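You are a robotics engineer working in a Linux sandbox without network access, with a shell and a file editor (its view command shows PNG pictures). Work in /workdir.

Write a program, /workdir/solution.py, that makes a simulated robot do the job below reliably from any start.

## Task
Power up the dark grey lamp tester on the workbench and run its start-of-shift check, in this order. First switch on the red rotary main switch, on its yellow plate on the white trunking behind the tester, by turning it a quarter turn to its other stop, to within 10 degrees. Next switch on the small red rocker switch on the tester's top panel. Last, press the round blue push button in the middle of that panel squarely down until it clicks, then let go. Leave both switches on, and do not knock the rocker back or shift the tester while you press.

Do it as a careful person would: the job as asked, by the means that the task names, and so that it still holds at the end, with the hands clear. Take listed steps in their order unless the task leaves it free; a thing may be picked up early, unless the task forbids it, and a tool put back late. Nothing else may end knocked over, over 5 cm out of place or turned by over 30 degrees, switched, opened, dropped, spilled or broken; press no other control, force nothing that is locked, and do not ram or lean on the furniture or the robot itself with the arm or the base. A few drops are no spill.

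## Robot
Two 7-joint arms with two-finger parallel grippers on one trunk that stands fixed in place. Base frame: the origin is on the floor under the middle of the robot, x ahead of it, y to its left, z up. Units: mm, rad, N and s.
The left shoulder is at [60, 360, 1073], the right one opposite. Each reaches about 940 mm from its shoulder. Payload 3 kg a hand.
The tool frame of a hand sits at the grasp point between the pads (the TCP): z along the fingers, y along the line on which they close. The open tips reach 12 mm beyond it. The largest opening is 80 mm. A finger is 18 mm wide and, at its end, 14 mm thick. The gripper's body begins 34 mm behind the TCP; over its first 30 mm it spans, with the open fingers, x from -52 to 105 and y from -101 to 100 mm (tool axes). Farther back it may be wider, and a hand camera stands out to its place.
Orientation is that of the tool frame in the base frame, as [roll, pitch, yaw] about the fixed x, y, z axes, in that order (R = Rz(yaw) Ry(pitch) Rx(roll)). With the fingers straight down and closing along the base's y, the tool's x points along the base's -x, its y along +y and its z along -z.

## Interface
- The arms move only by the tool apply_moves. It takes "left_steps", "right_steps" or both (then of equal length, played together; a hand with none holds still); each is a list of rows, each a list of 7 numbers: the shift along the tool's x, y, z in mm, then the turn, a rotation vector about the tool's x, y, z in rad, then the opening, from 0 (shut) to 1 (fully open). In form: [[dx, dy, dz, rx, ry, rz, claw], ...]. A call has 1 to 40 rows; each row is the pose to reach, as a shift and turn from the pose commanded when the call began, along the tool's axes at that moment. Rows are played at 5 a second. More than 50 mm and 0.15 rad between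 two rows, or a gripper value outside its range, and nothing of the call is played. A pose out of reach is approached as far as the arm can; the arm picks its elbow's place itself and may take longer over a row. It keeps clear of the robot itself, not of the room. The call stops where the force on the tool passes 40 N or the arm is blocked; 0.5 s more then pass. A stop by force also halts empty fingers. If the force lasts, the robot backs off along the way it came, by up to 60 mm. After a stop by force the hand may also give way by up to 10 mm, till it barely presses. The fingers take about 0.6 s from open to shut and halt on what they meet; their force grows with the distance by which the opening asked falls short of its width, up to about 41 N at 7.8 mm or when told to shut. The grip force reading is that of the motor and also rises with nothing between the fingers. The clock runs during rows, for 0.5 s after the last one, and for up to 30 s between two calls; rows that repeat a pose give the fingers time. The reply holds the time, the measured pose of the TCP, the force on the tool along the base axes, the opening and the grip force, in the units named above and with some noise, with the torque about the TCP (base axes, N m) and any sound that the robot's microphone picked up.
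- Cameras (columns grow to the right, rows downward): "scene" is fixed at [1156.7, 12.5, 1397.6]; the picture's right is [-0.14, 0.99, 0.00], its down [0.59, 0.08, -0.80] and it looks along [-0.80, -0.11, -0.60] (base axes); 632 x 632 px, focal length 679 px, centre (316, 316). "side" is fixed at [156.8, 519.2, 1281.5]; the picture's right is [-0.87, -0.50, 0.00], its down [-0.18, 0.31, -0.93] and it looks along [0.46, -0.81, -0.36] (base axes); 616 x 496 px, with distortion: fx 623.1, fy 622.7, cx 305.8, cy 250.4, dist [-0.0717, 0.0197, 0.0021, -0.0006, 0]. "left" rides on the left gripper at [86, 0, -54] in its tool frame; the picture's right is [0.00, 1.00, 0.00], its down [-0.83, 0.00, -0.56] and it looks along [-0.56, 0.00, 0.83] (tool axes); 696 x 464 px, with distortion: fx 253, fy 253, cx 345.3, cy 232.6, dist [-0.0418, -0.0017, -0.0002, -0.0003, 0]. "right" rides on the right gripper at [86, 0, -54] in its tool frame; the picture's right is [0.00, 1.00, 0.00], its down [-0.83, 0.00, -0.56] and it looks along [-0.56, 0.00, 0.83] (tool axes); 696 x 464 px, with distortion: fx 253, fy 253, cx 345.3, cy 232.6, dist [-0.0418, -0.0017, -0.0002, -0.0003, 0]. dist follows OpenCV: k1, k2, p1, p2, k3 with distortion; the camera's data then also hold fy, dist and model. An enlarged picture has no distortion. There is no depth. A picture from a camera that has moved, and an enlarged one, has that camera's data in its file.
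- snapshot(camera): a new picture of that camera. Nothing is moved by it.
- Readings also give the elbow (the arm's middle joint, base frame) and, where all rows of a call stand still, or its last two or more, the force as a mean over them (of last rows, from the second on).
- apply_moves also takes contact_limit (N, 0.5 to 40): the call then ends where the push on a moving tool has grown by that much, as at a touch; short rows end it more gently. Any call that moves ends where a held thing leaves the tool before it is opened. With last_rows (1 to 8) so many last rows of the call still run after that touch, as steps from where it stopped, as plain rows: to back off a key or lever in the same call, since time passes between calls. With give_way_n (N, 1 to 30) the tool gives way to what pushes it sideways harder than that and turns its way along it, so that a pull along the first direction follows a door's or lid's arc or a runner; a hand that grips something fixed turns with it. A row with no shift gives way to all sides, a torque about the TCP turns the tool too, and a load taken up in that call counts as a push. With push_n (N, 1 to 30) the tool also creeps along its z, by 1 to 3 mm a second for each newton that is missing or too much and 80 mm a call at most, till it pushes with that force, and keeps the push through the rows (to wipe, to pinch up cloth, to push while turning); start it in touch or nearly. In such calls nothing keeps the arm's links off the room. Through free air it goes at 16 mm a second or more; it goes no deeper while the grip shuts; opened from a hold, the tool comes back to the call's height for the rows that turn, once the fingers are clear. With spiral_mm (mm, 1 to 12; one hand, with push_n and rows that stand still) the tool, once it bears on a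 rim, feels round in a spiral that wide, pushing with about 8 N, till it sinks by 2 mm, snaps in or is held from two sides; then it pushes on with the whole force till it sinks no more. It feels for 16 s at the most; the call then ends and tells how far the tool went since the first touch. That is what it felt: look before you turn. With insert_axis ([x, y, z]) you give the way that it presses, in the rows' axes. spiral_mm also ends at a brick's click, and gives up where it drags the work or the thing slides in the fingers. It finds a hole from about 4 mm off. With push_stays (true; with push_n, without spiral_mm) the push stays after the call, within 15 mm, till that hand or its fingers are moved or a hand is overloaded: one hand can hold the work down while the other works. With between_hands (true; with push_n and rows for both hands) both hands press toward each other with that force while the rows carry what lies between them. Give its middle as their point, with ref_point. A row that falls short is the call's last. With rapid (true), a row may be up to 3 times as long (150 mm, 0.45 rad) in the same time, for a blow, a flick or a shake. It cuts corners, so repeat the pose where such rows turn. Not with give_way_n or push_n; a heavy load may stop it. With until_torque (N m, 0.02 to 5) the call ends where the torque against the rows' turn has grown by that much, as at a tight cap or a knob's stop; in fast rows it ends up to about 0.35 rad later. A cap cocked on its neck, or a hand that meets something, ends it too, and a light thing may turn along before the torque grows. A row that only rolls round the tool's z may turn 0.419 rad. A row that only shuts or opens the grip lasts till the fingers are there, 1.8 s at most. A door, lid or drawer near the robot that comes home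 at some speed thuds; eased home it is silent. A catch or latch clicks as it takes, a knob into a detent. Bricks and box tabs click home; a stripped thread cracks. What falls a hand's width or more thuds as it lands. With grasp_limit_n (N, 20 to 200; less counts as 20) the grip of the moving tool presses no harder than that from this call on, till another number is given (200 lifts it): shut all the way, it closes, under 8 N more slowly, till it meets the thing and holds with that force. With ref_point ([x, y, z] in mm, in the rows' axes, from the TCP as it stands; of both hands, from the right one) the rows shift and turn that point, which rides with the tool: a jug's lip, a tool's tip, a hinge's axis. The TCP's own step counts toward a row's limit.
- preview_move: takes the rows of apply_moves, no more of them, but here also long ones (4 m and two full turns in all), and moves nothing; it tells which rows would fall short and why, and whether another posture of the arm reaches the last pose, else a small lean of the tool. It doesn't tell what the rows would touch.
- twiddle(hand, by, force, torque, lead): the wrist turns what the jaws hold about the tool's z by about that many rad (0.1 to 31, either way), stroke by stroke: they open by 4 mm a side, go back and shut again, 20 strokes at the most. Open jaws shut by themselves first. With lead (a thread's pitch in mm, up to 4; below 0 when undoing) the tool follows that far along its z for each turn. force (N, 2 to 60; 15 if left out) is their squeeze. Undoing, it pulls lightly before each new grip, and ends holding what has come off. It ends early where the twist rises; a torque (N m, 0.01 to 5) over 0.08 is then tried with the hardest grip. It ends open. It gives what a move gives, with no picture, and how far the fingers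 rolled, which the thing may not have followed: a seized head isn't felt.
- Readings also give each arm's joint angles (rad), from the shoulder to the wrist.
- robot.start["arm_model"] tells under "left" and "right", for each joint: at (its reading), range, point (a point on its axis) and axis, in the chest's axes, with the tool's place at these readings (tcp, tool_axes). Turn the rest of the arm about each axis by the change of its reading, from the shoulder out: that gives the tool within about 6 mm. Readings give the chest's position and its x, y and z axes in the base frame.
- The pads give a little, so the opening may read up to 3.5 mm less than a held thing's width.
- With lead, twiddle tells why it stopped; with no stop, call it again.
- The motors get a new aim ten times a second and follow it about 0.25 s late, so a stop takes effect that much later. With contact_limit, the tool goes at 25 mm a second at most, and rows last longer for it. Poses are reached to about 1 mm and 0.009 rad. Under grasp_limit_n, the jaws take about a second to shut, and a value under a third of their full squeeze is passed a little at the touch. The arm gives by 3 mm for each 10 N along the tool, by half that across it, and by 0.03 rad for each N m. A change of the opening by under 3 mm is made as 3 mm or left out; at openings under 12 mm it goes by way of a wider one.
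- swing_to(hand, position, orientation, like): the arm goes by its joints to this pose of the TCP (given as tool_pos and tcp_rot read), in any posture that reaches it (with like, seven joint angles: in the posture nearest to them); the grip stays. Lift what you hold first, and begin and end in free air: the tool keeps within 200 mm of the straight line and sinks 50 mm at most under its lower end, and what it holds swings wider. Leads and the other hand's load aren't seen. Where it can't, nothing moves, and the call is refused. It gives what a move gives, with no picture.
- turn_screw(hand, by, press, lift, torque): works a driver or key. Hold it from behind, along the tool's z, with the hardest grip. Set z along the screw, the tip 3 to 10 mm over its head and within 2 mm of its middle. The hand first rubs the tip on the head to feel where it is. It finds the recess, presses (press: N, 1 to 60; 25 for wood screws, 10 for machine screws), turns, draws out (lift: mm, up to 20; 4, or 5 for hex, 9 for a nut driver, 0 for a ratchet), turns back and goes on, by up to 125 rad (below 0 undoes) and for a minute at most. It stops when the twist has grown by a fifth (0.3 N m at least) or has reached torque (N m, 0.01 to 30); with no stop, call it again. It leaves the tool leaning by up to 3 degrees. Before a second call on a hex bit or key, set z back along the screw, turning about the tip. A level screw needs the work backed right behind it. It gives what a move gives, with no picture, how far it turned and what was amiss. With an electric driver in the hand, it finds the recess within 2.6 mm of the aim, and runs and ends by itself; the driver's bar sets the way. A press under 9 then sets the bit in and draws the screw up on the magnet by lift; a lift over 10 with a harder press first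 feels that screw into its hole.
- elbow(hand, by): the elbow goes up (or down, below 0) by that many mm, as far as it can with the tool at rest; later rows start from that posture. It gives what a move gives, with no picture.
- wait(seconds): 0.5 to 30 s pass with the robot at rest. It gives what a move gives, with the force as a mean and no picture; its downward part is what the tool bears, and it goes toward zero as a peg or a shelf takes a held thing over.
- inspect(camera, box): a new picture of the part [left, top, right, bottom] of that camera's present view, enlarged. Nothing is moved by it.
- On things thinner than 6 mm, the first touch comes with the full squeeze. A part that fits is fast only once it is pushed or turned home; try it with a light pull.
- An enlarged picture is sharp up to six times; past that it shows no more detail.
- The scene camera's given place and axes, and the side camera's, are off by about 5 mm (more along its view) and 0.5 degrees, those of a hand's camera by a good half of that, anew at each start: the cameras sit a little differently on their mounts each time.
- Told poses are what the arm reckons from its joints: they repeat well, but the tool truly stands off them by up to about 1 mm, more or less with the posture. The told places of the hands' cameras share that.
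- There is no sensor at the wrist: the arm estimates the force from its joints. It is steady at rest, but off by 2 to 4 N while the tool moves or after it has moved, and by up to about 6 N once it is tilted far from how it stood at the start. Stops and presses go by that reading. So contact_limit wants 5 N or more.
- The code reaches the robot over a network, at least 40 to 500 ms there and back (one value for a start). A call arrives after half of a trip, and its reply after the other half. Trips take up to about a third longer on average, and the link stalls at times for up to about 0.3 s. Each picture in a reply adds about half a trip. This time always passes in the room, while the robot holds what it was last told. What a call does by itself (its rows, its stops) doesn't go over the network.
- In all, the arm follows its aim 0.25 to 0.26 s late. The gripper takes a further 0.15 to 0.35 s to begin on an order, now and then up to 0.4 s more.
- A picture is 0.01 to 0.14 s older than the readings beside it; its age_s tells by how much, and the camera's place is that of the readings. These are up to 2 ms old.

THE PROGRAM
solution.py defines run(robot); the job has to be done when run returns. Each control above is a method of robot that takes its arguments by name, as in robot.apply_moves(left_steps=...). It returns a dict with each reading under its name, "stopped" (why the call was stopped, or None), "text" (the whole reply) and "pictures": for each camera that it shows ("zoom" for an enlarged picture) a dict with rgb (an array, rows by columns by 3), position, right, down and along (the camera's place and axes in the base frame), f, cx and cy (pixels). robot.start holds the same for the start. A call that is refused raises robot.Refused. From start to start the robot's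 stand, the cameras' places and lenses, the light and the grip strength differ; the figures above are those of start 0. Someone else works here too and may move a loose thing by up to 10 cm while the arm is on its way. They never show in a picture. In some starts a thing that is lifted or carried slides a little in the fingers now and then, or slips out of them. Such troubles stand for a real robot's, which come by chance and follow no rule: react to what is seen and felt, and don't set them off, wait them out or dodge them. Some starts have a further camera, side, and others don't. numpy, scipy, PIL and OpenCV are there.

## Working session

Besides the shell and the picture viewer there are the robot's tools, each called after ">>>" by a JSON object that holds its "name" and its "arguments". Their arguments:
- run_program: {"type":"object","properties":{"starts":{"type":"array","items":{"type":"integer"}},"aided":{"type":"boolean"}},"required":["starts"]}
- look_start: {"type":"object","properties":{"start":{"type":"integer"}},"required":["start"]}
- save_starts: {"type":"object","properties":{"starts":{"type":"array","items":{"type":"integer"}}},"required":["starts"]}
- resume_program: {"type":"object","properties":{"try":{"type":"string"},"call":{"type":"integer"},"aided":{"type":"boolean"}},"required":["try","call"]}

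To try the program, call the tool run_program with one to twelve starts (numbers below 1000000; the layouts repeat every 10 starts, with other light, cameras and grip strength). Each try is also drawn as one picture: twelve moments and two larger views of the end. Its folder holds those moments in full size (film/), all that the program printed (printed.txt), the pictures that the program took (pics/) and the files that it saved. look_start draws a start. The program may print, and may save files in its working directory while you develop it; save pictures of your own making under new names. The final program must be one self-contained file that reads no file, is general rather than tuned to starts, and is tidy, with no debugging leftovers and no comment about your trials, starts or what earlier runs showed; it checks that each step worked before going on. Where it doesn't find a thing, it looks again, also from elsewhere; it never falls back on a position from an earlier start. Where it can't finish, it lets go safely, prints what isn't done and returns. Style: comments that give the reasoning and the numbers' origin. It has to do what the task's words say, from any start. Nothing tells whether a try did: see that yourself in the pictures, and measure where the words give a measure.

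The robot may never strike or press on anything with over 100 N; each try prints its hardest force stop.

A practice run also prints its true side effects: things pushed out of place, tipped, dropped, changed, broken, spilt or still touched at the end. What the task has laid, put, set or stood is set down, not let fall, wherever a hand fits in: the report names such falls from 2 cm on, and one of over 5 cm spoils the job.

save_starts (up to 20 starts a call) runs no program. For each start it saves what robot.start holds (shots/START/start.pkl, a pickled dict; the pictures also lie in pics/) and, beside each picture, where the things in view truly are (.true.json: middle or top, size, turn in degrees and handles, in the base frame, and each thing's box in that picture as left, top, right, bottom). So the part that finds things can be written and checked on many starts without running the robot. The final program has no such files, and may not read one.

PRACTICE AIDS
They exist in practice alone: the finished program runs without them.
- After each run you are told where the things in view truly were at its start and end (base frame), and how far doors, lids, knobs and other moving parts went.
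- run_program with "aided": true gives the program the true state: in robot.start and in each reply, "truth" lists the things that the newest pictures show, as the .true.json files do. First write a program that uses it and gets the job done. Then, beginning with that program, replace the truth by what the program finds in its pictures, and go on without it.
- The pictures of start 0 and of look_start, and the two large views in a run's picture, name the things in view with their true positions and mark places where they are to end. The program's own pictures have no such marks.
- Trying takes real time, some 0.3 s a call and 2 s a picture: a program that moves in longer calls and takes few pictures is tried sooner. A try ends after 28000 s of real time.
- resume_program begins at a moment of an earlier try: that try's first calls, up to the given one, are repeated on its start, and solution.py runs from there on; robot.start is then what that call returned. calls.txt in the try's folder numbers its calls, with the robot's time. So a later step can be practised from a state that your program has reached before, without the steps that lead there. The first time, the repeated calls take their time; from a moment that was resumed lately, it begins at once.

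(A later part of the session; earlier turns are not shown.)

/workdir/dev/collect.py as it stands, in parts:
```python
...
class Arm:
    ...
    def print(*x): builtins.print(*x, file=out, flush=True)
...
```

>>> {"name": "run_program", "arguments": {"starts": [1,2,3,4,5,7,9,14], "aided": true}}

```text
start 1: the program ran to its end; ended at 76 s after 55 calls; force stops 0; side effects: none; picture: runs/006_start1/film.png
truly, at the start (base frame, mm): red main switch middle [741.0, 125.0, 781.0], turned to 0.0 degrees (shut 0.0, open 90.0); tester switch middle [563.0, -50.0, 814.0], turned to -12.0 degrees (shut -12.0, open 12.0); blue test button middle [567.0, -5.0, 816.0], slid to -0.0 (shut 0.0, open 4.0); driver start lever middle [647.0, 607.0, 927.0], turned to -0.0 degrees (shut 0.0, open 4.0); black screw middle [580.0, 280.0, 766.0], turned -142.0 degrees; blue parts tray middle [585.0, 265.0, 774.0], turned -90.0 degrees; black screw middle [610.0, 280.0, 766.0], turned 75.0 degrees; black screw middle [550.0, 280.0, 766.0], turned 0.0 degrees; black screw middle [580.0, 252.0, 766.0], turned -33.0 degrees; black screw middle [610.0, 252.0, 766.0], turned -176.0 degrees; black screw middle [550.0, 252.0, 766.0], turned 109.0 degrees; electric screwdriver middle [633.0, 620.0, 944.0], turned -95.0 degrees; yellow parts tray middle [585.0, 165.0, 774.0], turned -90.0 degrees; water bottle middle [955.0, 416.0, 1200.0], turned -128.0 degrees; lamp tester middle [575.0, 0.0, 789.0], turned -90.0 degrees; tester plug middle [742.0, -60.0, 785.0], turned -90.0 degrees
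truly, at the end (base frame, mm): red main switch middle [741.0, 125.0, 781.0], turned to 89.2 degrees (shut 0.0, open 90.0); tester switch middle [563.0, -50.0, 814.0], turned to 12.0 degrees (shut -12.0, open 12.0); blue test button middle [567.0, -5.0, 816.0], slid to -0.0 (shut 0.0, open 4.0); lamp tester middle [575.0, 0.0, 789.0], turned -90.0 degrees; tester cord middle [669.0, 21.0, 772.0]; tester plug middle [742.0, -60.0, 785.0], turned -90.0 degrees; yellow parts tray middle [585.0, 165.0, 774.0], turned -90.0 degrees; black screw middle [580.0, 252.0, 766.0], turned -33.0 degrees; black screw middle [550.0, 252.0, 766.0], turned 109.0 degrees; black screw middle [610.0, 252.0, 766.0], turned -176.0 degrees; blue parts tray middle [585.0, 265.0, 774.0], turned -90.0 degrees; black screw middle [550.0, 280.0, 766.0], turned 0.0 degrees; black screw middle [580.0, 280.0, 766.0], turned -142.0 degrees; black screw middle [610.0, 280.0, 766.0], turned 75.0 degrees
truly, parts that move: red main switch turns from 0 (shut) to 90 (open) degrees: 0 at the start, 0 to 89.2 on the way, 89.2 at the end; tester switch turns from -12 (shut) to 12 (open) degrees: -12 at the start, -12 to 12 on the way, 12 at the end; blue test button slides from 0 (shut) to 4 (open) mm: -0 at the start, -0 to 4 on the way, -0 at the end; driver start lever turns from 0 (shut) to 4 (open) degrees: -0 at the start, -0 to -0 on the way, -0 at the end; torque ring turns from 0 (shut) to 180 (open) degrees: 90 at the start, 90 to 90 on the way, 90 at the end; feeder switch turns from -12 (shut) to 12 (open) degrees: -12 at the start, -12 to -12 on the way, -12 at the end; feeder speed knob turns from 0 (shut) to 180 (open) degrees: 0 at the start, 0 to 0 on the way, 0 at the end

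start 2: the program ran to its end; ended at 73 s after 53 calls; force stops 0; side effects: none; picture: runs/006_start2/film.png
truly, at the start (base frame, mm): red main switch middle [741.0, 75.0, 781.0], turned to 0.0 degrees (shut 0.0, open 90.0); tester switch middle [563.0, -100.0, 814.0], turned to -12.0 degrees (shut -12.0, open 12.0); blue test button middle [567.0, -55.0, 816.0], slid to -0.0 (shut 0.0, open 4.0); black screw middle [550.0, 202.0, 766.0], turned 109.0 degrees; black screw middle [580.0, 202.0, 766.0], turned -33.0 degrees; yellow parts tray middle [585.0, 115.0, 774.0], turned -90.0 degrees; black screw middle [550.0, 230.0, 766.0], turned 0.0 degrees; blue parts tray middle [585.0, 215.0, 774.0], turned -90.0 degrees; black screw middle [580.0, 230.0, 766.0], turned -142.0 degrees; black screw middle [610.0, 202.0, 766.0], turned -176.0 degrees; black screw middle [610.0, 230.0, 766.0], turned 75.0 degrees; lamp tester middle [575.0, -50.0, 789.0], turned -90.0 degrees
truly, at the end (base frame, mm): red main switch middle [741.0, 75.0, 781.0], turned to 88.7 degrees (shut 0.0, open 90.0); tester switch middle [563.0, -100.0, 814.0], turned to 12.0 degrees (shut -12.0, open 12.0); blue test button middle [567.0, -55.0, 816.0], slid to -0.0 (shut 0.0, open 4.0); lamp tester middle [575.0, -50.0, 789.0], turned -90.0 degrees; tester cord middle [669.0, -29.0, 772.0]; tester plug middle [742.0, -110.0, 785.0], turned -90.0 degrees; yellow parts tray middle [585.0, 115.0, 774.0], turned -90.0 degrees; black screw middle [580.0, 202.0, 766.0], turned -33.0 degrees; black screw middle [550.0, 202.0, 766.0], turned 109.0 degrees; black screw middle [610.0, 202.0, 766.0], turned -176.0 degrees; blue parts tray middle [585.0, 215.0, 774.0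], turned -90.0 degrees; black screw middle [550.0, 230.0, 766.0], turned 0.0 degrees; black screw middle [580.0, 230.0, 766.0], turned -142.0 degrees; black screw middle [610.0, 230.0, 766.0], turned 75.0 degrees
truly, parts that move: red main switch turns from 0 (shut) to 90 (open) degrees: 0 at the start, 0 to 88.7 on the way, 88.7 at the end; tester switch turns from -12 (shut) to 12 (open) degrees: -12 at the start, -12 to 12 on the way, 12 at the end; blue test button slides from 0 (shut) to 4 (open) mm: -0 at the start, -0 to 4 on the way, -0 at the end; feeder speed knob turns from 0 (shut) to 180 (open) degrees: 0 at the start, 0 to 0 on the way, 0 at the end

start 3: the program ran to its end; ended at 88 s after 54 calls; force stops 0; side effects: none; picture: runs/006_start3/film.png
truly, at the start (base frame, mm): red main switch middle [741.0, 25.0, 781.0], turned to 0.0 degrees (shut 0.0, open 90.0); tester switch middle [563.0, -150.0, 814.0], turned to -12.0 degrees (shut -12.0, open 12.0); blue test button middle [567.0, -105.0, 816.0], slid to -0.0 (shut 0.0, open 4.0); blue parts tray middle [585.0, 165.0, 774.0], turned -90.0 degrees; black screw middle [580.0, 152.0, 766.0], turned -33.0 degrees; black screw middle [580.0, 180.0, 766.0], turned -142.0 degrees; yellow parts tray middle [585.0, 65.0, 774.0], turned -90.0 degrees; black screw middle [550.0, 180.0, 766.0], turned 0.0 degrees; water bottle middle [955.0, 316.0, 1200.0], turned -128.0 degrees; tester plug middle [742.0, -160.0, 785.0], turned -90.0 degrees; lamp tester middle [575.0, -100.0, 789.0], turned -90.0 degrees; tester cord middle [669.0, -79.0, 772.0]; driver start lever middle [647.0, 508.0, 927.0], turned to -0.0 degrees (shut 0.0, open 4.0)
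truly, at the end (base frame, mm): red main switch middle [741.0, 25.0, 781.0], turned to 88.9 degrees (shut 0.0, open 90.0); tester switch middle [563.0, -150.0, 814.0], turned to 12.0 degrees (shut -12.0, open 12.0); blue test button middle [567.0, -105.0, 816.0], slid to -0.0 (shut 0.0, open 4.0); lamp tester middle [575.0, -100.0, 789.0], turned -90.0 degrees; tester cord middle [669.0, -79.0, 772.0]; tester plug middle [742.0, -160.0, 785.0], turned -90.0 degrees; yellow parts tray middle [585.0, 65.0, 774.0], turned -90.0 degrees; black screw middle [580.0, 152.0, 766.0], turned -33.0 degrees; blue parts tray middle [585.0, 165.0, 774.0], turned -90.0 degrees; black screw middle [550.0, 180.0, 766.0], turned 0.0 degrees; black screw middle [580.0, 180.0, 766.0], turned -142.0 degrees
truly, parts that move: red main switch turns from 0 (shut) to 90 (open) degrees: 0 at the start, 0 to 88.9 on the way, 88.9 at the end; tester switch turns from -12 (shut) to 12 (open) degrees: -12 at the start, -12 to 12 on the way, 12 at the end; blue test button slides from 0 (shut) to 4 (open) mm: -0 at the start, -0 to 4 on the way, -0 at the end; driver start lever turns from 0 (shut) to 4 (open) degrees: -0 at the start, -0 to -0 on the way, -0 at the end; feeder switch turns from -12 (shut) to 12 (open) degrees: -12 at the start, -12 to -12 on the way, -12 at the end; feeder speed knob turns from 0 (shut) to 180 (open) degrees: 0 at the start, 0 to 0 on the way, 0 at the end

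start 4: the program ran to its end; ended at 89 s after 54 calls; force stops 0; side effects: none; picture: runs/006_start4/film.png
truly, at the start (base frame, mm): red main switch middle [741.0, 125.0, 781.0], turned to 0.0 degrees (shut 0.0, open 90.0); tester switch middle [563.0, -50.0, 814.0], turned to -12.0 degrees (shut -12.0, open 12.0); blue test button middle [567.0, -5.0, 816.0], slid to -0.0 (shut 0.0, open 4.0); blue parts tray middle [585.0, 265.0, 774.0], turned -90.0 degrees; black screw middle [580.0, 252.0, 766.0], turned -33.0 degrees; black screw middle [610.0, 280.0, 766.0], turned 75.0 degrees; black screw middle [610.0, 252.0, 766.0], turned -176.0 degrees; black screw middle [550.0, 252.0, 766.0], turned 109.0 degrees; yellow parts tray middle [585.0, 165.0, 774.0], turned -90.0 degrees; lamp tester middle [575.0, 0.0, 789.0], turned -90.0 degrees; tester plug middle [742.0, -60.0, 785.0], turned -90.0 degrees; driver start lever middle [647.0, 607.0, 927.0], turned to -0.0 degrees (shut 0.0, open 4.0); electric screwdriver middle [633.0, 620.0, 944.0], turned -95.0 degrees; tester cord middle [669.0, 21.0, 772.0]; water bottle middle [955.0, 416.0, 1200.0], turned -128.0 degrees; screwdriver cord middle [823.0, 483.0, 801.0]
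truly, at the end (base frame, mm): red main switch middle [741.0, 125.0, 781.0], turned to 89.1 degrees (shut 0.0, open 90.0); tester switch middle [563.0, -50.0, 814.0], turned to 12.0 degrees (shut -12.0, open 12.0); blue test button middle [567.0, -5.0, 816.0], slid to -0.0 (shut 0.0, open 4.0); lamp tester middle [575.0, 0.0, 789.0], turned -90.0 degrees; tester cord middle [669.0, 21.0, 772.0]; tester plug middle [742.0, -60.0, 785.0], turned -90.0 degrees; yellow parts tray middle [585.0, 165.0, 774.0], turned -90.0 degrees; black screw middle [580.0, 252.0, 766.0], turned -33.0 degrees; black screw middle [550.0, 252.0, 766.0], turned 109.0 degrees; black screw middle [610.0, 252.0, 766.0], turned -176.0 degrees; blue parts tray middle [585.0, 265.0, 774.0], turned -90.0 degrees; black screw middle [610.0, 280.0, 766.0], turned 75.0 degrees
truly, parts that move: red main switch turns from 0 (shut) to 90 (open) degrees: 0 at the start, 0 to 89.1 on the way, 89.1 at the end; tester switch turns from -12 (shut) to 12 (open) degrees: -12 at the start, -12 to 12 on the way, 12 at the end; blue test button slides from 0 (shut) to 4 (open) mm: -0 at the start, -0 to 3.9 on the way, -0 at the end; driver start lever turns from 0 (shut) to 4 (open) degrees: -0 at the start, -0 to -0 on the way, -0 at the end; torque ring turns from 0 (shut) to 180 (open) degrees: 90 at the start, 90 to 90 on the way, 90 at the end; feeder switch turns from -12 (shut) to 12 (open) degrees: -12 at the start, -12 to -12 on the way, -12 at the end; feeder speed knob turns from 0 (shut) to 180 (open) degrees: 0 at the start, 0 to 0 on the way, 0 at the end

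start 5: the program ran to its end; ended at 84 s after 53 calls; force stops 0; side effects: none; picture: runs/006_start5/film.png
truly, at the start (base frame, mm): red main switch middle [741.0, 75.0, 781.0], turned to 0.0 degrees (shut 0.0, open 90.0); tester switch middle [563.0, -100.0, 814.0], turned to -12.0 degrees (shut -12.0, open 12.0); blue test button middle [567.0, -55.0, 816.0], slid to -0.0 (shut 0.0, open 4.0); blue parts tray middle [585.0, 215.0, 774.0], turned -90.0 degrees; yellow parts tray middle [585.0, 115.0, 774.0], turned -90.0 degrees; lamp tester middle [575.0, -50.0, 789.0], turned -90.0 degrees; tester plug middle [742.0, -110.0, 785.0], turned -90.0 degrees; driver start lever middle [647.0, 558.0, 927.0], turned to -0.0 degrees (shut 0.0, open 4.0); tester cord middle [669.0, -29.0, 772.0]; electric screwdriver middle [633.0, 570.0, 944.0], turned -95.0 degrees
truly, at the end (base frame, mm): red main switch middle [741.0, 75.0, 781.0], turned to 89.3 degrees (shut 0.0, open 90.0); tester switch middle [563.0, -100.0, 814.0], turned to 12.0 degrees (shut -12.0, open 12.0); blue test button middle [567.0, -55.0, 816.0], slid to -0.0 (shut 0.0, open 4.0); lamp tester middle [575.0, -50.0, 789.0], turned -90.0 degrees; tester cord middle [669.0, -29.0, 772.0]; tester plug middle [742.0, -110.0, 785.0], turned -90.0 degrees; yellow parts tray middle [585.0, 115.0, 774.0], turned -90.0 degrees; blue parts tray middle [585.0, 215.0, 774.0], turned -90.0 degrees
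truly, parts that move: red main switch turns from 0 (shut) to 90 (open) degrees: 0 at the start, 0 to 89.3 on the way, 89.3 at the end; tester switch turns from -12 (shut) to 12 (open) degrees: -12 at the start, -12 to 12 on the way, 12 at the end; blue test button slides from 0 (shut) to 4 (open) mm: -0 at the start, -0 to 4 on the way, -0 at the end; driver start lever turns from 0 (shut) to 4 (open) degrees: -0 at the start, -0 to -0 on the way, -0 at the end; feeder switch turns from -12 (shut) to 12 (open) degrees: -12 at the start, -12 to -12 on the way, -12 at the end; feeder speed knob turns from 0 (shut) to 180 (open) degrees: 0 at the start, 0 to 0 on the way, 0 at the end

start 7: the program ran to its end; ended at 88 s after 54 calls; force stops 0; side effects: none; picture: runs/006_start7/film.png
truly, at the start (base frame, mm): red main switch middle [741.0, 125.0, 781.0], turned to 0.0 degrees (shut 0.0, open 90.0); tester switch middle [563.0, -50.0, 814.0], turned to -12.0 degrees (shut -12.0, open 12.0); blue test button middle [567.0, -5.0, 816.0], slid to -0.0 (shut 0.0, open 4.0); driver start lever middle [647.0, 607.0, 927.0], turned to -0.0 degrees (shut 0.0, open 4.0); direction switch middle [639.0, 636.0, 971.0], slid to 0.0 (shut 0.0, open 7.0); electric screwdriver middle [633.0, 620.0, 944.0], turned -95.0 degrees; lamp tester middle [575.0, 0.0, 789.0], turned -90.0 degrees; blue parts tray middle [585.0, 265.0, 774.0], turned -90.0 degrees; tester plug middle [742.0, -60.0, 785.0], turned -90.0 degrees; yellow parts tray middle [585.0, 165.0, 774.0], turned -90.0 degrees; tester cord middle [669.0, 21.0, 772.0]; torque ring middle [632.0, 618.0, 834.0], turned to 90.0 degrees (shut 0.0, open 180.0); screwdriver cord middle [823.0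, 483.0, 801.0]; feeder switch middle [871.0, 428.0, 800.0], turned to -12.0 degrees (shut -12.0, open 12.0); white film roll middle [920.0, 632.0, 1096.0], turned 180.0 degrees; driver bit middle [632.0, 617.0, 805.0], turned to 0.0 degrees (shut 0.0, open 360.0)
truly, at the end (base frame, mm): red main switch middle [741.0, 125.0, 781.0], turned to 89.1 degrees (shut 0.0, open 90.0); tester switch middle [563.0, -50.0, 814.0], turned to 12.0 degrees (shut -12.0, open 12.0); blue test button middle [567.0, -5.0, 816.0], slid to -0.0 (shut 0.0, open 4.0); lamp tester middle [575.0, 0.0, 789.0], turned -90.0 degrees; tester cord middle [669.0, 21.0, 772.0]; tester plug middle [742.0, -60.0, 785.0], turned -90.0 degrees; yellow parts tray middle [585.0, 165.0, 774.0], turned -90.0 degrees; blue parts tray middle [585.0, 265.0, 774.0], turned -90.0 degrees
truly, parts that move: red main switch turns from 0 (shut) to 90 (open) degrees: 0 at the start, 0 to 89.1 on the way, 89.1 at the end; tester switch turns from -12 (shut) to 12 (open) degrees: -12 at the start, -12 to 12 on the way, 12 at the end; blue test button slides from 0 (shut) to 4 (open) mm: -0 at the start, -0 to 4 on the way, -0 at the end; driver start lever turns from 0 (shut) to 4 (open) degrees: -0 at the start, -0 to -0 on the way, -0 at the end; direction switch slides from 0 (shut) to 7 (open) mm: 0 at the start, 0 to 0 on the way, 0 at the end; torque ring turns from 0 (shut) to 180 (open) degrees: 90 at the start, 90 to 90 on the way, 90 at the end; feeder switch turns from -12 (shut) to 12 (open) degrees: -12 at the start, -12 to -12 on the way, -12 at the end; driver bit turns from 0 (shut) to 360 (open) degrees: 0 at the start, 0 to 0 on the way, 0 at the end

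start 9: the program ran to its end; ended at 92 s after 55 calls; force stops 0; side effects: none; picture: runs/006_start9/film.png
truly, at the start (base frame, mm): red main switch middle [741.0, 25.0, 781.0], turned to 0.0 degrees (shut 0.0, open 90.0); tester switch middle [563.0, -150.0, 814.0], turned to -12.0 degrees (shut -12.0, open 12.0); blue test button middle [567.0, -105.0, 816.0], slid to -0.0 (shut 0.0, open 4.0); yellow parts tray middle [585.0, 65.0, 774.0], turned -90.0 degrees; blue parts tray middle [585.0, 165.0, 774.0], turned -90.0 degrees; tester plug middle [742.0, -160.0, 785.0], turned -90.0 degrees; lamp tester middle [575.0, -100.0, 789.0], turned -90.0 degrees; tester cord middle [669.0, -79.0, 772.0]
truly, at the end (base frame, mm): red main switch middle [741.0, 25.0, 781.0], turned to 89.0 degrees (shut 0.0, open 90.0); tester switch middle [563.0, -150.0, 814.0], turned to 12.0 degrees (shut -12.0, open 12.0); blue test button middle [567.0, -105.0, 816.0], slid to -0.0 (shut 0.0, open 4.0); lamp tester middle [575.0, -100.0, 789.0], turned -90.0 degrees; tester cord middle [669.0, -79.0, 772.0]; tester plug middle [742.0, -160.0, 785.0], turned -90.0 degrees; yellow parts tray middle [585.0, 65.0, 774.0], turned -90.0 degrees; blue parts tray middle [585.0, 165.0, 774.0], turned -90.0 degrees
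truly, parts that move: red main switch turns from 0 (shut) to 90 (open) degrees: 0 at the start, 0 to 89 on the way, 89 at the end; tester switch turns from -12 (shut) to 12 (open) degrees: -12 at the start, -12 to 12 on the way, 12 at the end; blue test button slides from 0 (shut) to 4 (open) mm: -0 at the start, -0 to 4 on the way, -0 at the end; feeder switch turns from -12 (shut) to 12 (open) degrees: -12 at the start, -12 to -12 on the way, -12 at the end; feeder speed knob turns from 0 (shut) to 180 (open) degrees: 0 at the start, 0 to 0 on the way, 0 at the end

start 14: the program ran to its end; ended at 72 s after 56 calls; force stops 0; side effects: none; picture: runs/006_start14/film.png
truly, at the start (base frame, mm): red main switch middle [741.0, 125.0, 781.0], turned to 0.0 degrees (shut 0.0, open 90.0); tester switch middle [563.0, -50.0, 814.0], turned to -12.0 degrees (shut -12.0, open 12.0); blue test button middle [567.0, -5.0, 816.0], slid to -0.0 (shut 0.0, open 4.0); blue parts tray middle [585.0, 265.0, 774.0], turned -90.0 degrees; yellow parts tray middle [585.0, 165.0, 774.0], turned -90.0 degrees; driver start lever middle [647.0, 607.0, 927.0], turned to -0.0 degrees (shut 0.0, open 4.0); electric screwdriver middle [633.0, 620.0, 944.0], turned -95.0 degrees; water bottle middle [955.0, 416.0, 1200.0], turned -128.0 degrees; screwdriver cord middle [823.0, 483.0, 801.0]; feeder switch middle [871.0, 428.0, 800.0], turned to -12.0 degrees (shut -12.0, open 12.0); tester cord middle [669.0, 21.0, 772.0]; lamp tester middle [575.0, 0.0, 789.0], turned -90.0 degrees; torque ring middle [632.0, 618.0, 834.0], turned to 90.0 degrees (shut 0.0, open 180.0); bottle cap middle [955.0, 416.0, 1308.0], turned -128.0 degrees; driver bit middle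 [632.0, 617.0, 805.0], turned to 0.0 degrees (shut 0.0, open 360.0); feeder speed knob middle [931.0, 423.0, 805.0], turned to 0.0 degrees (shut 0.0, open 180.0)
truly, at the end (base frame, mm): red main switch middle [741.0, 125.0, 781.0], turned to 89.1 degrees (shut 0.0, open 90.0); tester switch middle [563.0, -50.0, 814.0], turned to 12.0 degrees (shut -12.0, open 12.0); blue test button middle [567.0, -5.0, 816.0], slid to -0.0 (shut 0.0, open 4.0); lamp tester middle [575.0, 0.0, 789.0], turned -90.0 degrees; tester cord middle [669.0, 21.0, 772.0]; tester plug middle [742.0, -60.0, 785.0], turned -90.0 degrees; yellow parts tray middle [585.0, 165.0, 774.0], turned -90.0 degrees; blue parts tray middle [585.0, 265.0, 774.0], turned -90.0 degrees; tool drawer middle [367.0, 140.0, 555.0], slid to 0.0 (shut 0.0, open 270.0)
truly, parts that move: red main switch turns from 0 (shut) to 90 (open) degrees: 0 at the start, 0 to 89.1 on the way, 89.1 at the end; tester switch turns from -12 (shut) to 12 (open) degrees: -12 at the start, -12 to 12 on the way, 12 at the end; blue test button slides from 0 (shut) to 4 (open) mm: -0 at the start, -0 to 3.9 on the way, -0 at the end; driver start lever turns from 0 (shut) to 4 (open) degrees: -0 at the start, -0 to -0 on the way, -0 at the end; feeder switch turns from -12 (shut) to 12 (open) degrees: -12 at the start, -12 to -12 on the way, -12 at the end; torque ring turns from 0 (shut) to 180 (open) degrees: 90 at the start, 90 to 90 on the way, 90 at the end; driver bit turns from 0 (shut) to 360 (open) degrees: 0 at the start, 0 to 0 on the way, 0 at the end; feeder speed knob turns from 0 (shut) to 180 (open) degrees: 0 at the start, 0 to 0 on the way, 0 at the end
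```

```bash
cd /workdir; for d in runs/006*; do echo $d; grep -E "^disc|click" $d/out.txt | cut -c1-130; done; python3 -c "
import pickle,glob
from PIL import Image
fs=sorted(glob.glob('runs/00[56]*/log.pkl'))
W=Image.new('RGB',(330*6,218*9))
for j,f in enumerate(fs):
    L=pickle.load(open(f,'rb'))
    for i,k in enumerate([0,2,3,5,6,9]): W.paste(Image.fromarray(L[k]['pic']['rgb']).resize((330,218),Image.LANCZOS),(i*330,j*218))
W.save('/tmp/a.png')"
```

```text
runs/006_start1
disc 18.8 [740.7, 125.1, 790.8] 3.141 F [-1.4, -0.1, 1.2] Mz 0.0 22.3 True None False [0.0, -12.0, -0.0]
fine 28.6 [741.1, 125.5, 792.8] 1.614 F [-0.1, -0.9, 0.4] Mz 0.02 7.9 False click True [87.6, -12.0, -0.0]
r8 57.3 [577.0, -49.5, 827.6] 3.14 F [0.7, -0.1, 5.5] Mz 0.12 0.0 False click True [89.2, 12.0, -0.0]
b6 72.6 [566.6, -4.8, 830.3] -3.14 F [-1.8, 0.1, 4.2] Mz 0.14 0.0 False click True [89.2, 12.0, 2.8]
runs/006_start14
disc 17.5 [741.0, 124.5, 790.6] 3.138 F [-1.7, 0.3, -0.9] Mz 0.21 22.4 True None False [0.0, -12.0, -0.0]
fine 26.7 [740.9, 124.8, 792.5] 1.613 F [-1.0, -0.2, 0.7] Mz 0.06 7.9 False click True [87.6, -12.0, -0.0]
r9 54.7 [577.3, -50.4, 827.2] -3.137 F [0.7, 1.8, 7.2] Mz 0.09 0.0 False click True [89.1, 12.0, -0.0]
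b6 69.0 [566.8, -5.1, 830.3] -3.138 F [-0.9, 0.9, 4.9] Mz 0.24 0.0 False click True [89.1, 12.0, 2.5]
runs/006_start2
disc 18.2 [741.1, 75.0, 790.4] 3.14 F [-0.3, 2.2, -0.4] Mz 0.11 22.1 True None False [0.2, -12.0, -0.0]
fine 27.8 [740.7, 74.3, 792.6] 1.608 F [3.0, -1.7, -1.5] Mz 0.17 8.0 False click True [87.8, -12.0, -0.0]
r6 54.3 [576.6, -100.6, 827.3] 3.14 F [2.4, 0.4, 0.0] Mz 0.16 0.0 False click True [88.7, 12.0, -0.0]
b6 69.2 [566.8, -55.1, 829.9] -3.14 F [-1.1, 0.4, 1.6] Mz 0.14 0.0 False click True [88.7, 12.0, 2.8]
runs/006_start3
disc 20.5 [740.8, 25.1, 790.4] 3.14 F [-1.4, -0.5, 2.0] Mz 0.12 22.8 True None False [0.4, -12.0, -0.0]
fine 32.0 [741.2, 25.8, 792.9] 1.611 F [-0.7, 2.8, 0.8] Mz -0.03 8.2 False click True [87.8, -12.0, -0.0]
r7 65.3 [576.1, -149.7, 827.3] 3.14 F [0.6, -0.3, 4.7] Mz 0.0 0.0 False click True [88.9, 12.0, -0.0]
b6 84.0 [567.2, -105.3, 830.4] 3.135 F [0.6, 0.8, 3.8] Mz 0.15 0.0 False click True [88.9, 12.0, 2.6]
runs/006_start4
disc 20.9 [740.7, 125.0, 790.3] 3.136 F [-0.5, -0.6, 0.3] Mz 0.2 22.3 True None False [0.2, -12.0, -0.0]
fine 32.6 [741.0, 125.0, 792.3] 1.613 F [-1.2, -1.3, 0.0] Mz -0.21 7.9 False click True [87.6, -12.0, -0.0]
r7 65.7 [575.9, -50.1, 827.4] 3.136 F [-0.1, 0.3, 5.2] Mz 0.05 0.0 False click True [89.1, 12.0, -0.0]
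b6 84.2 [567.7, -4.3, 830.2] -3.139 F [-0.8, -0.1, 2.6] Mz 0.27 0.0 False click True [89.1, 12.0, 2.8]
runs/006_start5
disc 20.0 [740.7, 75.1, 790.1] 3.138 F [0.3, 0.0, 1.7] Mz 0.1 21.9 True None False [0.0, -12.0, -0.0]
fine 31.1 [740.6, 74.8, 792.4] 1.617 F [0.6, 0.7, 1.2] Mz 0.0 8.1 False click True [87.5, -12.0, -0.0]
r6 62.0 [576.2, -99.6, 827.1] 3.136 F [0.5, 3.1, 3.4] Mz -0.01 0.0 False click True [89.3, 12.0, -0.0]
b6 79.9 [567.0, -55.7, 830.2] 3.141 F [0.5, 0.7, 2.8] Mz 0.06 0.0 False click True [89.3, 12.0, 2.4]
runs/006_start7
disc 21.3 [741.5, 124.8, 791.0] 3.14 F [-0.2, 0.4, 1.7] Mz 0.04 22.7 True None False [0.4, -12.0, -0.0]
fine 32.6 [740.9, 124.1, 792.8] 1.613 F [-0.8, -2.7, 1.0] Mz -0.12 8.1 False click True [87.6, -12.0, -0.0]
r7 65.5 [576.9, -49.9, 827.4] 3.136 F [1.9, -0.9, 6.1] Mz -0.08 0.0 False click True [89.1, 12.0, -0.0]
b5 82.5 [566.9, -5.4, 830.5] -3.14 F [-0.1, -0.5, 4.2] Mz 0.07 0.0 False click True [89.1, 12.0, 2.7]
runs/006_start9
disc 21.0 [740.8, 24.9, 791.0] 3.137 F [1.1, -2.1, -1.9] Mz -0.05 22.4 True None False [0.0, -12.0, -0.0]
fine 32.9 [741.3, 25.6, 792.9] 1.608 F [-0.5, 1.3, -0.5] Mz -0.12 8.0 False click True [88.0, -12.0, -0.0]
r8 68.5 [576.5, -149.8, 827.7] -3.135 F [1.5, 0.6, 4.0] Mz -0.05 0.0 False click True [89.0, 12.0, -0.0]
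b6 87.6 [567.3, -104.4, 830.4] 3.136 F [0.0, -1.2, 1.9] Mz -0.03 0.0 False click True [89.0, 12.0, 2.7]
```

View /tmp/a.png

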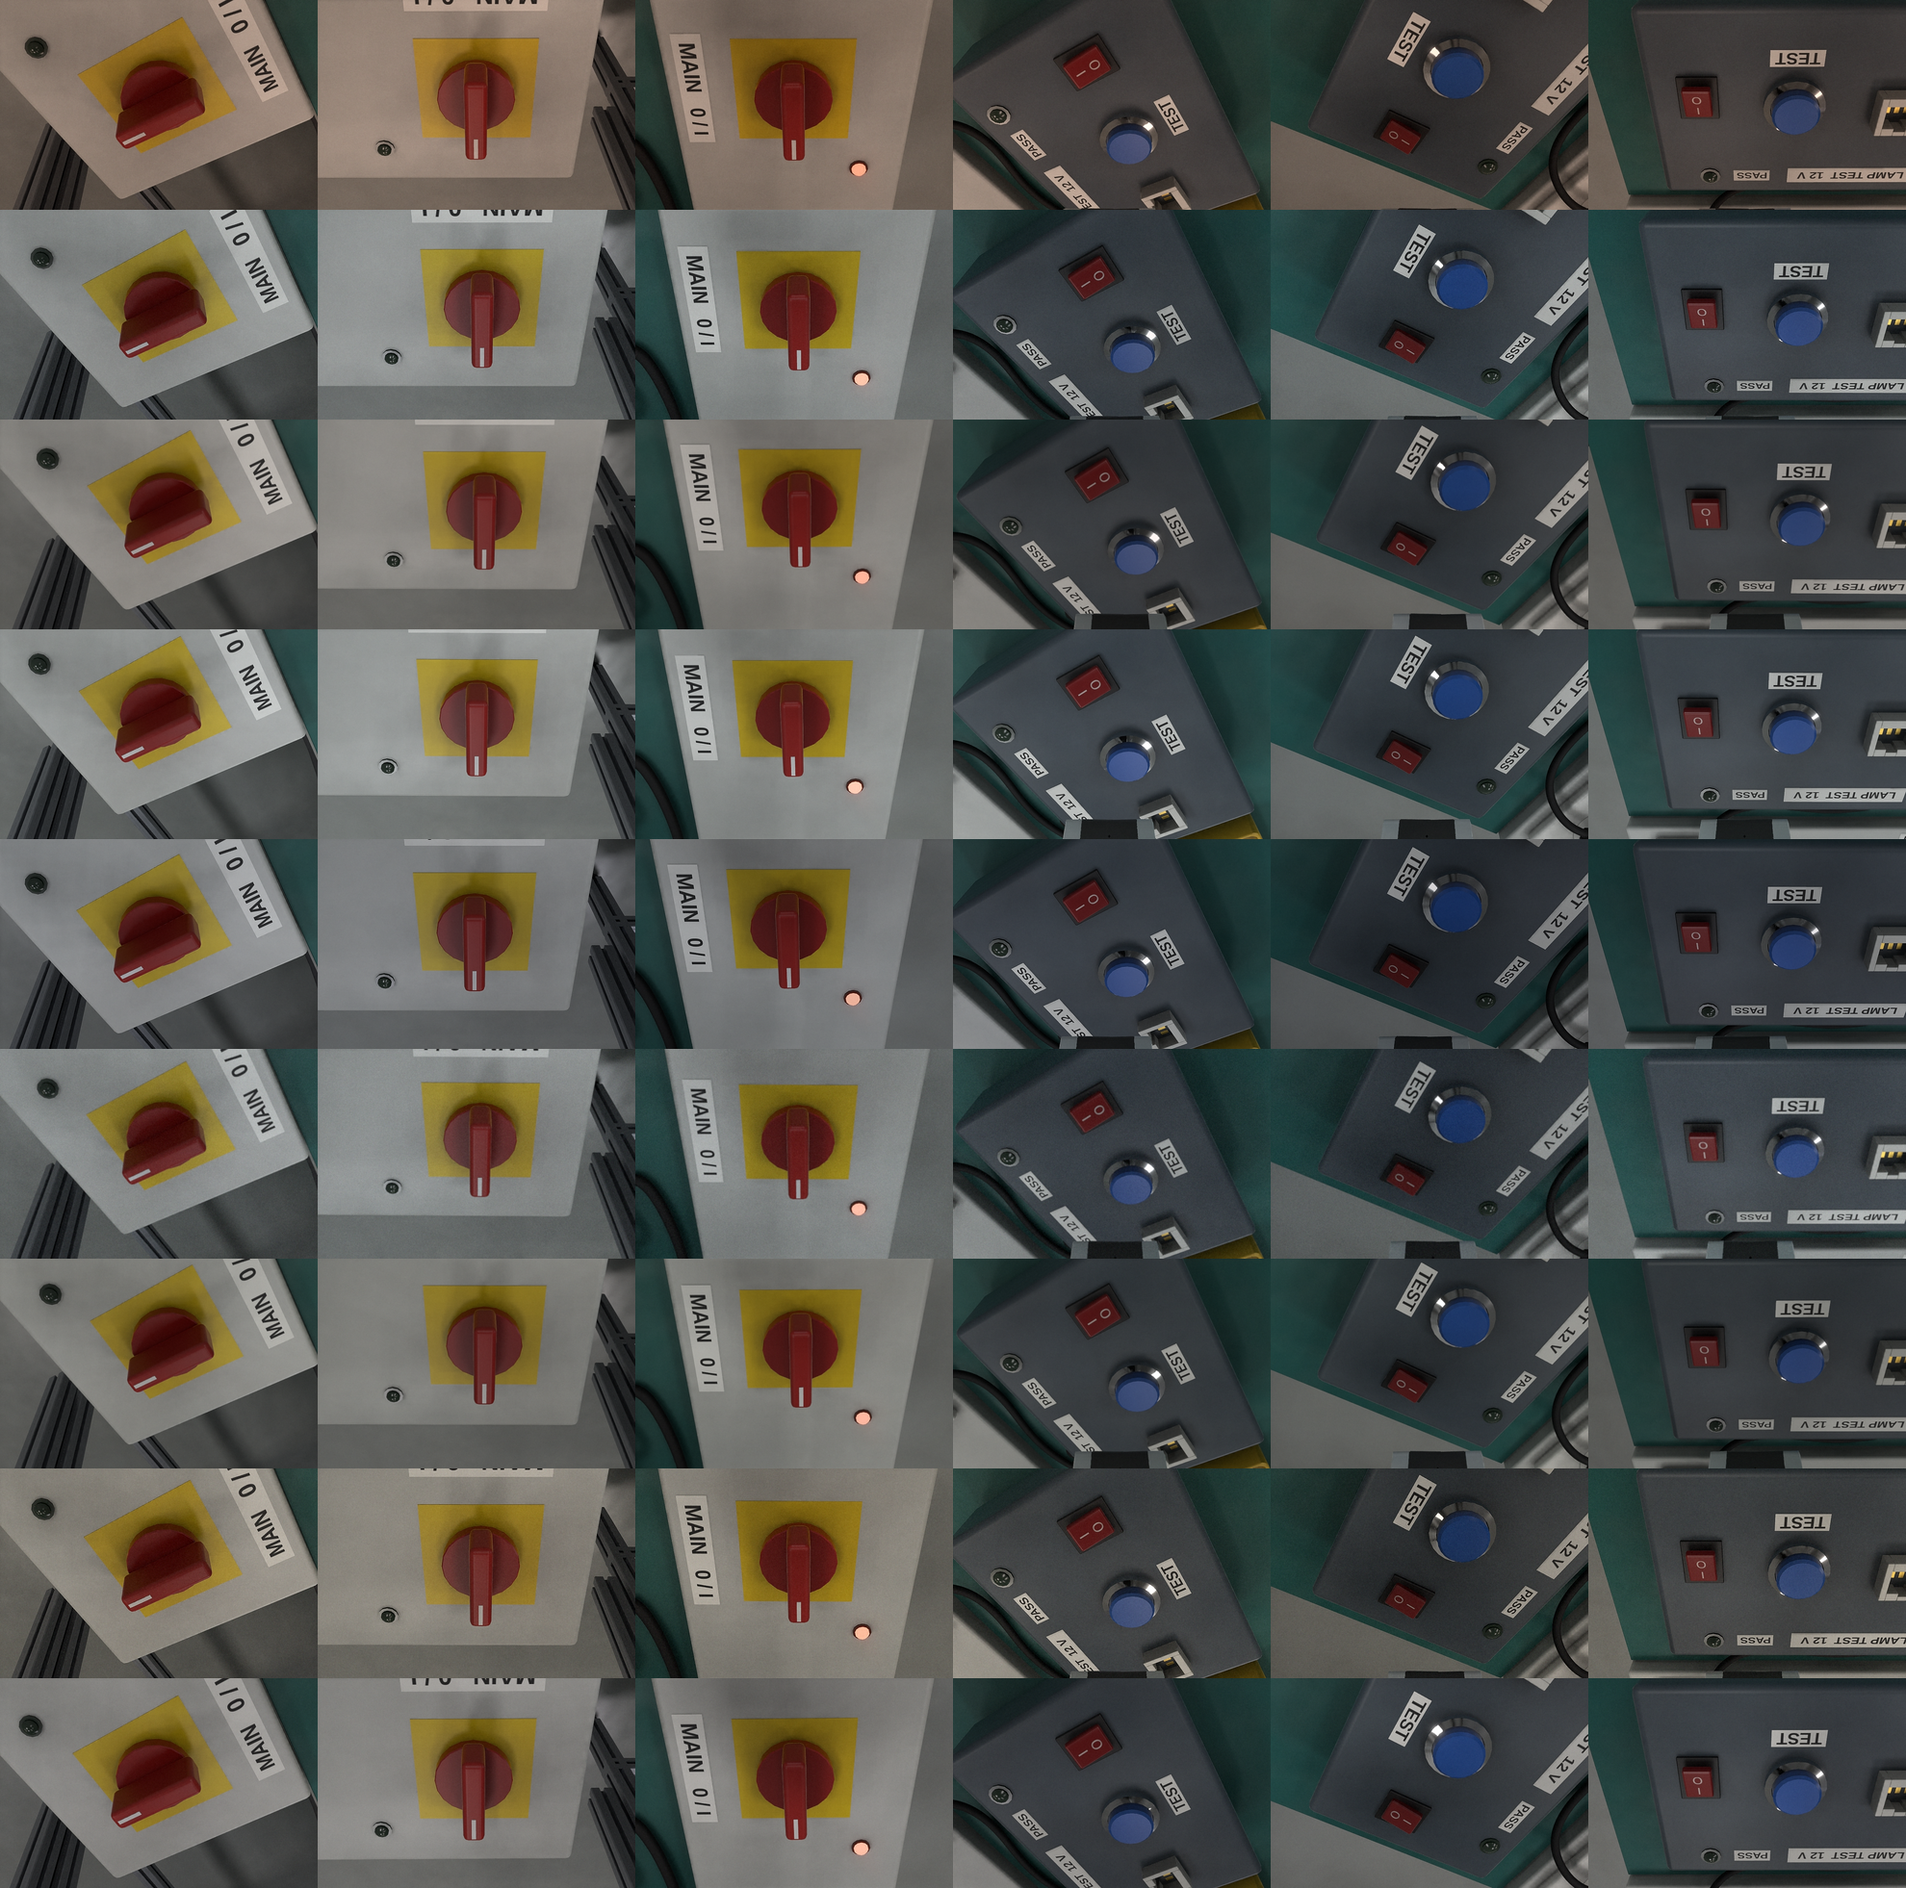

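```bash
cd /workdir; cat > dev/colstats.py <<'EOF'
import pickle, json, glob, numpy as np, cv2
def balance(rgb):
    img = cv2.GaussianBlur(rgb.astype(np.float32), (0,0), 0.7)
    hi, lo = img.max(2), img.min(2)
    grey = (hi-lo < 0.33*hi) & (hi > 40) & (hi < 245)
    grey &= hi >= np.percentile(hi[grey], 60)
    tint = np.median(img[grey]/img[grey].mean(1, keepdims=True), 0)
    return img/tint, tint
rows={}
for i in range(20):
    s=pickle.load(open(f'shots/{i}/start.pkl','rb'))
    for cam,p in s['pictures'].items():
        img,tint=balance(p['rgb']); hsv=cv2.cvtColor(img.astype(np.float32),cv2.COLOR_RGB2HSV)
        for t in json.load(open(f'shots/{i}/pics/000_{cam}.true.json'))['things']:
            if 'box' in t and t['name'] in ('red main switch','tester switch','blue test button','lamp tester','yellow parts tray'):
                l,tp,r,b=t['box']; l=max(l,0);tp=max(tp,0)
                h=hsv[tp:b+1,l:r+1].reshape(-1,3)
                if len(h)==0: continue
                if t['name'] in('lamp tester','yellow parts tray'): v=np.median(h,0)
                else:
                    c=h[:,1]*h[:,2]; hh=(h[:,0]+60)%360-60
                    if t['name']=='red main switch': c=c*(hh<22)
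                    k=np.argsort(-c)[:max(3,len(h)//5)]; v=np.array([np.median(hh[k]),*np.median(h[k,1:],0)])
                rows.setdefault((t['name'],cam),[]).append([*v, r-l,b-tp])
        rows.setdefault(('tint',cam),[]).append([*tint,0,0])
np.set_printoptions(precision=2,suppress=True,linewidth=200)
for k,v in sorted(rows.items()):
    v=np.array(v); print(k,len(v),v.min(0),np.median(v,0),v.max(0))
EOF
python3 dev/colstats.py
```

```text
('blue test button', 'left') 20 [219.34   0.69 108.94  16.    14.  ] [220.23   0.72 138.55  18.    17.5 ] [220.82   0.74 175.75  25.    25.  ]
('blue test button', 'right') 20 [220.22   0.48 114.99  15.    14.  ] [223.03   0.57 139.01  17.    15.5 ] [224.13   0.72 184.16  25.    23.  ]
('blue test button', 'scene') 20 [219.68   0.53 124.3   16.    13.  ] [221.13   0.65 144.47  18.    16.  ] [222.03   0.72 207.71  23.    21.  ]
('blue test button', 'side') 20 [219.88   0.57  97.9   11.     7.  ] [220.85   0.64 127.36  16.    11.  ] [222.12   0.7  160.13  19.    13.  ]
('lamp tester', 'left') 20 [203.76   0.18  52.98 109.    70.  ] [210.06   0.19  70.8  131.    83.5 ] [211.85   0.21  90.9  177.   115.  ]
('lamp tester', 'right') 20 [207.54   0.15  60.71 105.    67.  ] [212.33   0.16  72.65 122.    78.5 ] [214.58   0.2   99.34 172.   113.  ]
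('lamp tester', 'scene') 20 [178.33   0.14  56.7  108.    86.  ] [199.88   0.23  74.59 140.   116.5 ] [206.96   0.3  112.33 184.   168.  ]
('lamp tester', 'side') 20 [193.67   0.15  44.02  66.    54.  ] [198.43   0.25  54.27 121.    87.  ] [204.67   0.29  75.13 144.   106.  ]
('red main switch', 'left') 20 [  2.77   0.56 105.27  14.    18.  ] [  3.8    0.63 127.97  16.    20.  ] [  6.79   0.74 161.52  21.    24.  ]
('red main switch', 'right') 20 [ 2.34  0.68 66.06 16.   17.  ] [ 4.65  0.72 99.3  17.5  19.  ] [  9.52   0.78 131.48  25.    23.  ]
('red main switch', 'scene') 20 [  0.71   0.57 102.14  22.    23.  ] [  2.31   0.64 130.12  29.5   32.  ] [  3.82   0.76 190.59  39.    42.  ]
('red main switch', 'side') 20 [ 1.24  0.66 75.19 13.   12.  ] [ 1.94  0.74 89.32 25.   24.5 ] [  3.5    0.84 119.61  32.    33.  ]
('tester switch', 'left') 20 [-2.5   0.53 69.18 10.   11.  ] [-1.22  0.56 97.28 13.   13.  ] [  0.     0.59 121.61  18.    19.  ]
('tester switch', 'right') 20 [-4.53  0.31 77.32  8.   10.  ] [-1.76  0.52 98.06 11.   12.  ] [ -0.5    0.58 137.98  18.    18.  ]
('tester switch', 'scene') 20 [-3.17  0.34 80.68  9.    9.  ] [-1.01  0.59 96.94 15.   11.  ] [ -0.27   0.63 148.04  20.    17.  ]
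('tester switch', 'side') 20 [-3.46  0.35 60.83  9.    3.  ] [-1.18  0.46 88.31 13.    7.5 ] [ -0.17   0.57 112.29  18.    12.  ]
('tint', 'left') 20 [0.95 0.99 0.89 0.   0.  ] [0.99 1.01 1.   0.   0.  ] [1.12 1.03 1.04 0.   0.  ]
('tint', 'right') 20 [0.93 1.01 0.96 0.   0.  ] [0.98 1.01 1.   0.   0.  ] [1.03 1.03 1.06 0.   0.  ]
('tint', 'scene') 20 [0.89 1.   0.94 0.   0.  ] [0.97 1.01 1.02 0.   0.  ] [1.05 1.02 1.09 0.   0.  ]
('tint', 'side') 20 [0.92 1.   0.98 0.   0.  ] [0.98 1.01 1.   0.   0.  ] [1.02 1.03 1.07 0.   0.  ]
('yellow parts tray', 'left') 20 [ 41.68   0.67 108.41  51.    68.  ] [ 42.03   0.69 126.63  67.    82.5 ] [ 42.62   0.71 165.45  97.   111.  ]
('yellow parts tray', 'right') 20 [42.86  0.65 76.56 75.   63.  ] [ 44.57   0.68 100.96  88.    76.  ] [ 51.91   0.71 130.37 120.   111.  ]
('yellow parts tray', 'scene') 20 [42.47  0.61 89.17 73.   76.  ] [ 43.47   0.68 116.76 108.5   96.5 ] [ 45.97   0.74 154.61 142.   118.  ]
('yellow parts tray', 'side') 20 [42.34  0.55 71.98 65.   33.  ] [44.54  0.73 89.82 99.   68.  ] [ 47.59   0.79 113.61 124.    89.  ]
```

>>> {"name": "save_starts", "arguments": {"starts": [20,21,22,23,24,25,26,27,28,29,30,31,32,33,34,35,36,37,38,39]}}

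```text
shots/20: start.pkl, pics/000_scene.true.json, pics/000_right.true.json, pics/000_left.true.json, pics/000_side.true.json
shots/21: start.pkl, pics/000_scene.true.json, pics/000_right.true.json, pics/000_left.true.json, pics/000_side.true.json
shots/22: start.pkl, pics/000_scene.true.json, pics/000_right.true.json, pics/000_left.true.json, pics/000_side.true.json
shots/23: start.pkl, pics/000_scene.true.json, pics/000_right.true.json, pics/000_left.true.json, pics/000_side.true.json
shots/24: start.pkl, pics/000_scene.true.json, pics/000_right.true.json, pics/000_left.true.json, pics/000_side.true.json
shots/25: start.pkl, pics/000_scene.true.json, pics/000_right.true.json, pics/000_left.true.json, pics/000_side.true.json
shots/26: start.pkl, pics/000_scene.true.json, pics/000_right.true.json, pics/000_left.true.json, pics/000_side.true.json
shots/27: start.pkl, pics/000_scene.true.json, pics/000_right.true.json, pics/000_left.true.json, pics/000_side.true.json
shots/28: start.pkl, pics/000_scene.true.json, pics/000_right.true.json, pics/000_left.true.json, pics/000_side.true.json
shots/29: start.pkl, pics/000_scene.true.json, pics/000_right.true.json, pics/000_left.true.json, pics/000_side.true.json
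shots/30: start.pkl, pics/000_scene.true.json, pics/000_right.true.json, pics/000_left.true.json, pics/000_side.true.json
shots/31: start.pkl, pics/000_scene.true.json, pics/000_right.true.json, pics/000_left.true.json, pics/000_side.true.json
shots/32: start.pkl, pics/000_scene.true.json, pics/000_right.true.json, pics/000_left.true.json, pics/000_side.true.json
shots/33: start.pkl, pics/000_scene.true.json, pics/000_right.true.json, pics/000_left.true.json, pics/000_side.true.json
shots/34: start.pkl, pics/000_scene.true.json, pics/000_right.true.json, pics/000_left.true.json, pics/000_side.true.json
shots/35: start.pkl, pics/000_scene.true.json, pics/000_right.true.json, pics/000_left.true.json, pics/000_side.true.json
shots/36: start.pkl, pics/000_scene.true.json, pics/000_right.true.json, pics/000_left.true.json, pics/000_side.true.json
shots/37: start.pkl, pics/000_scene.true.json, pics/000_right.true.json, pics/000_left.true.json, pics/000_side.true.json
shots/38: start.pkl, pics/000_scene.true.json, pics/000_right.true.json, pics/000_left.true.json, pics/000_side.true.json
shots/39: start.pkl, pics/000_scene.true.json, pics/000_right.true.json, pics/000_left.true.json, pics/000_side.true.json
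```

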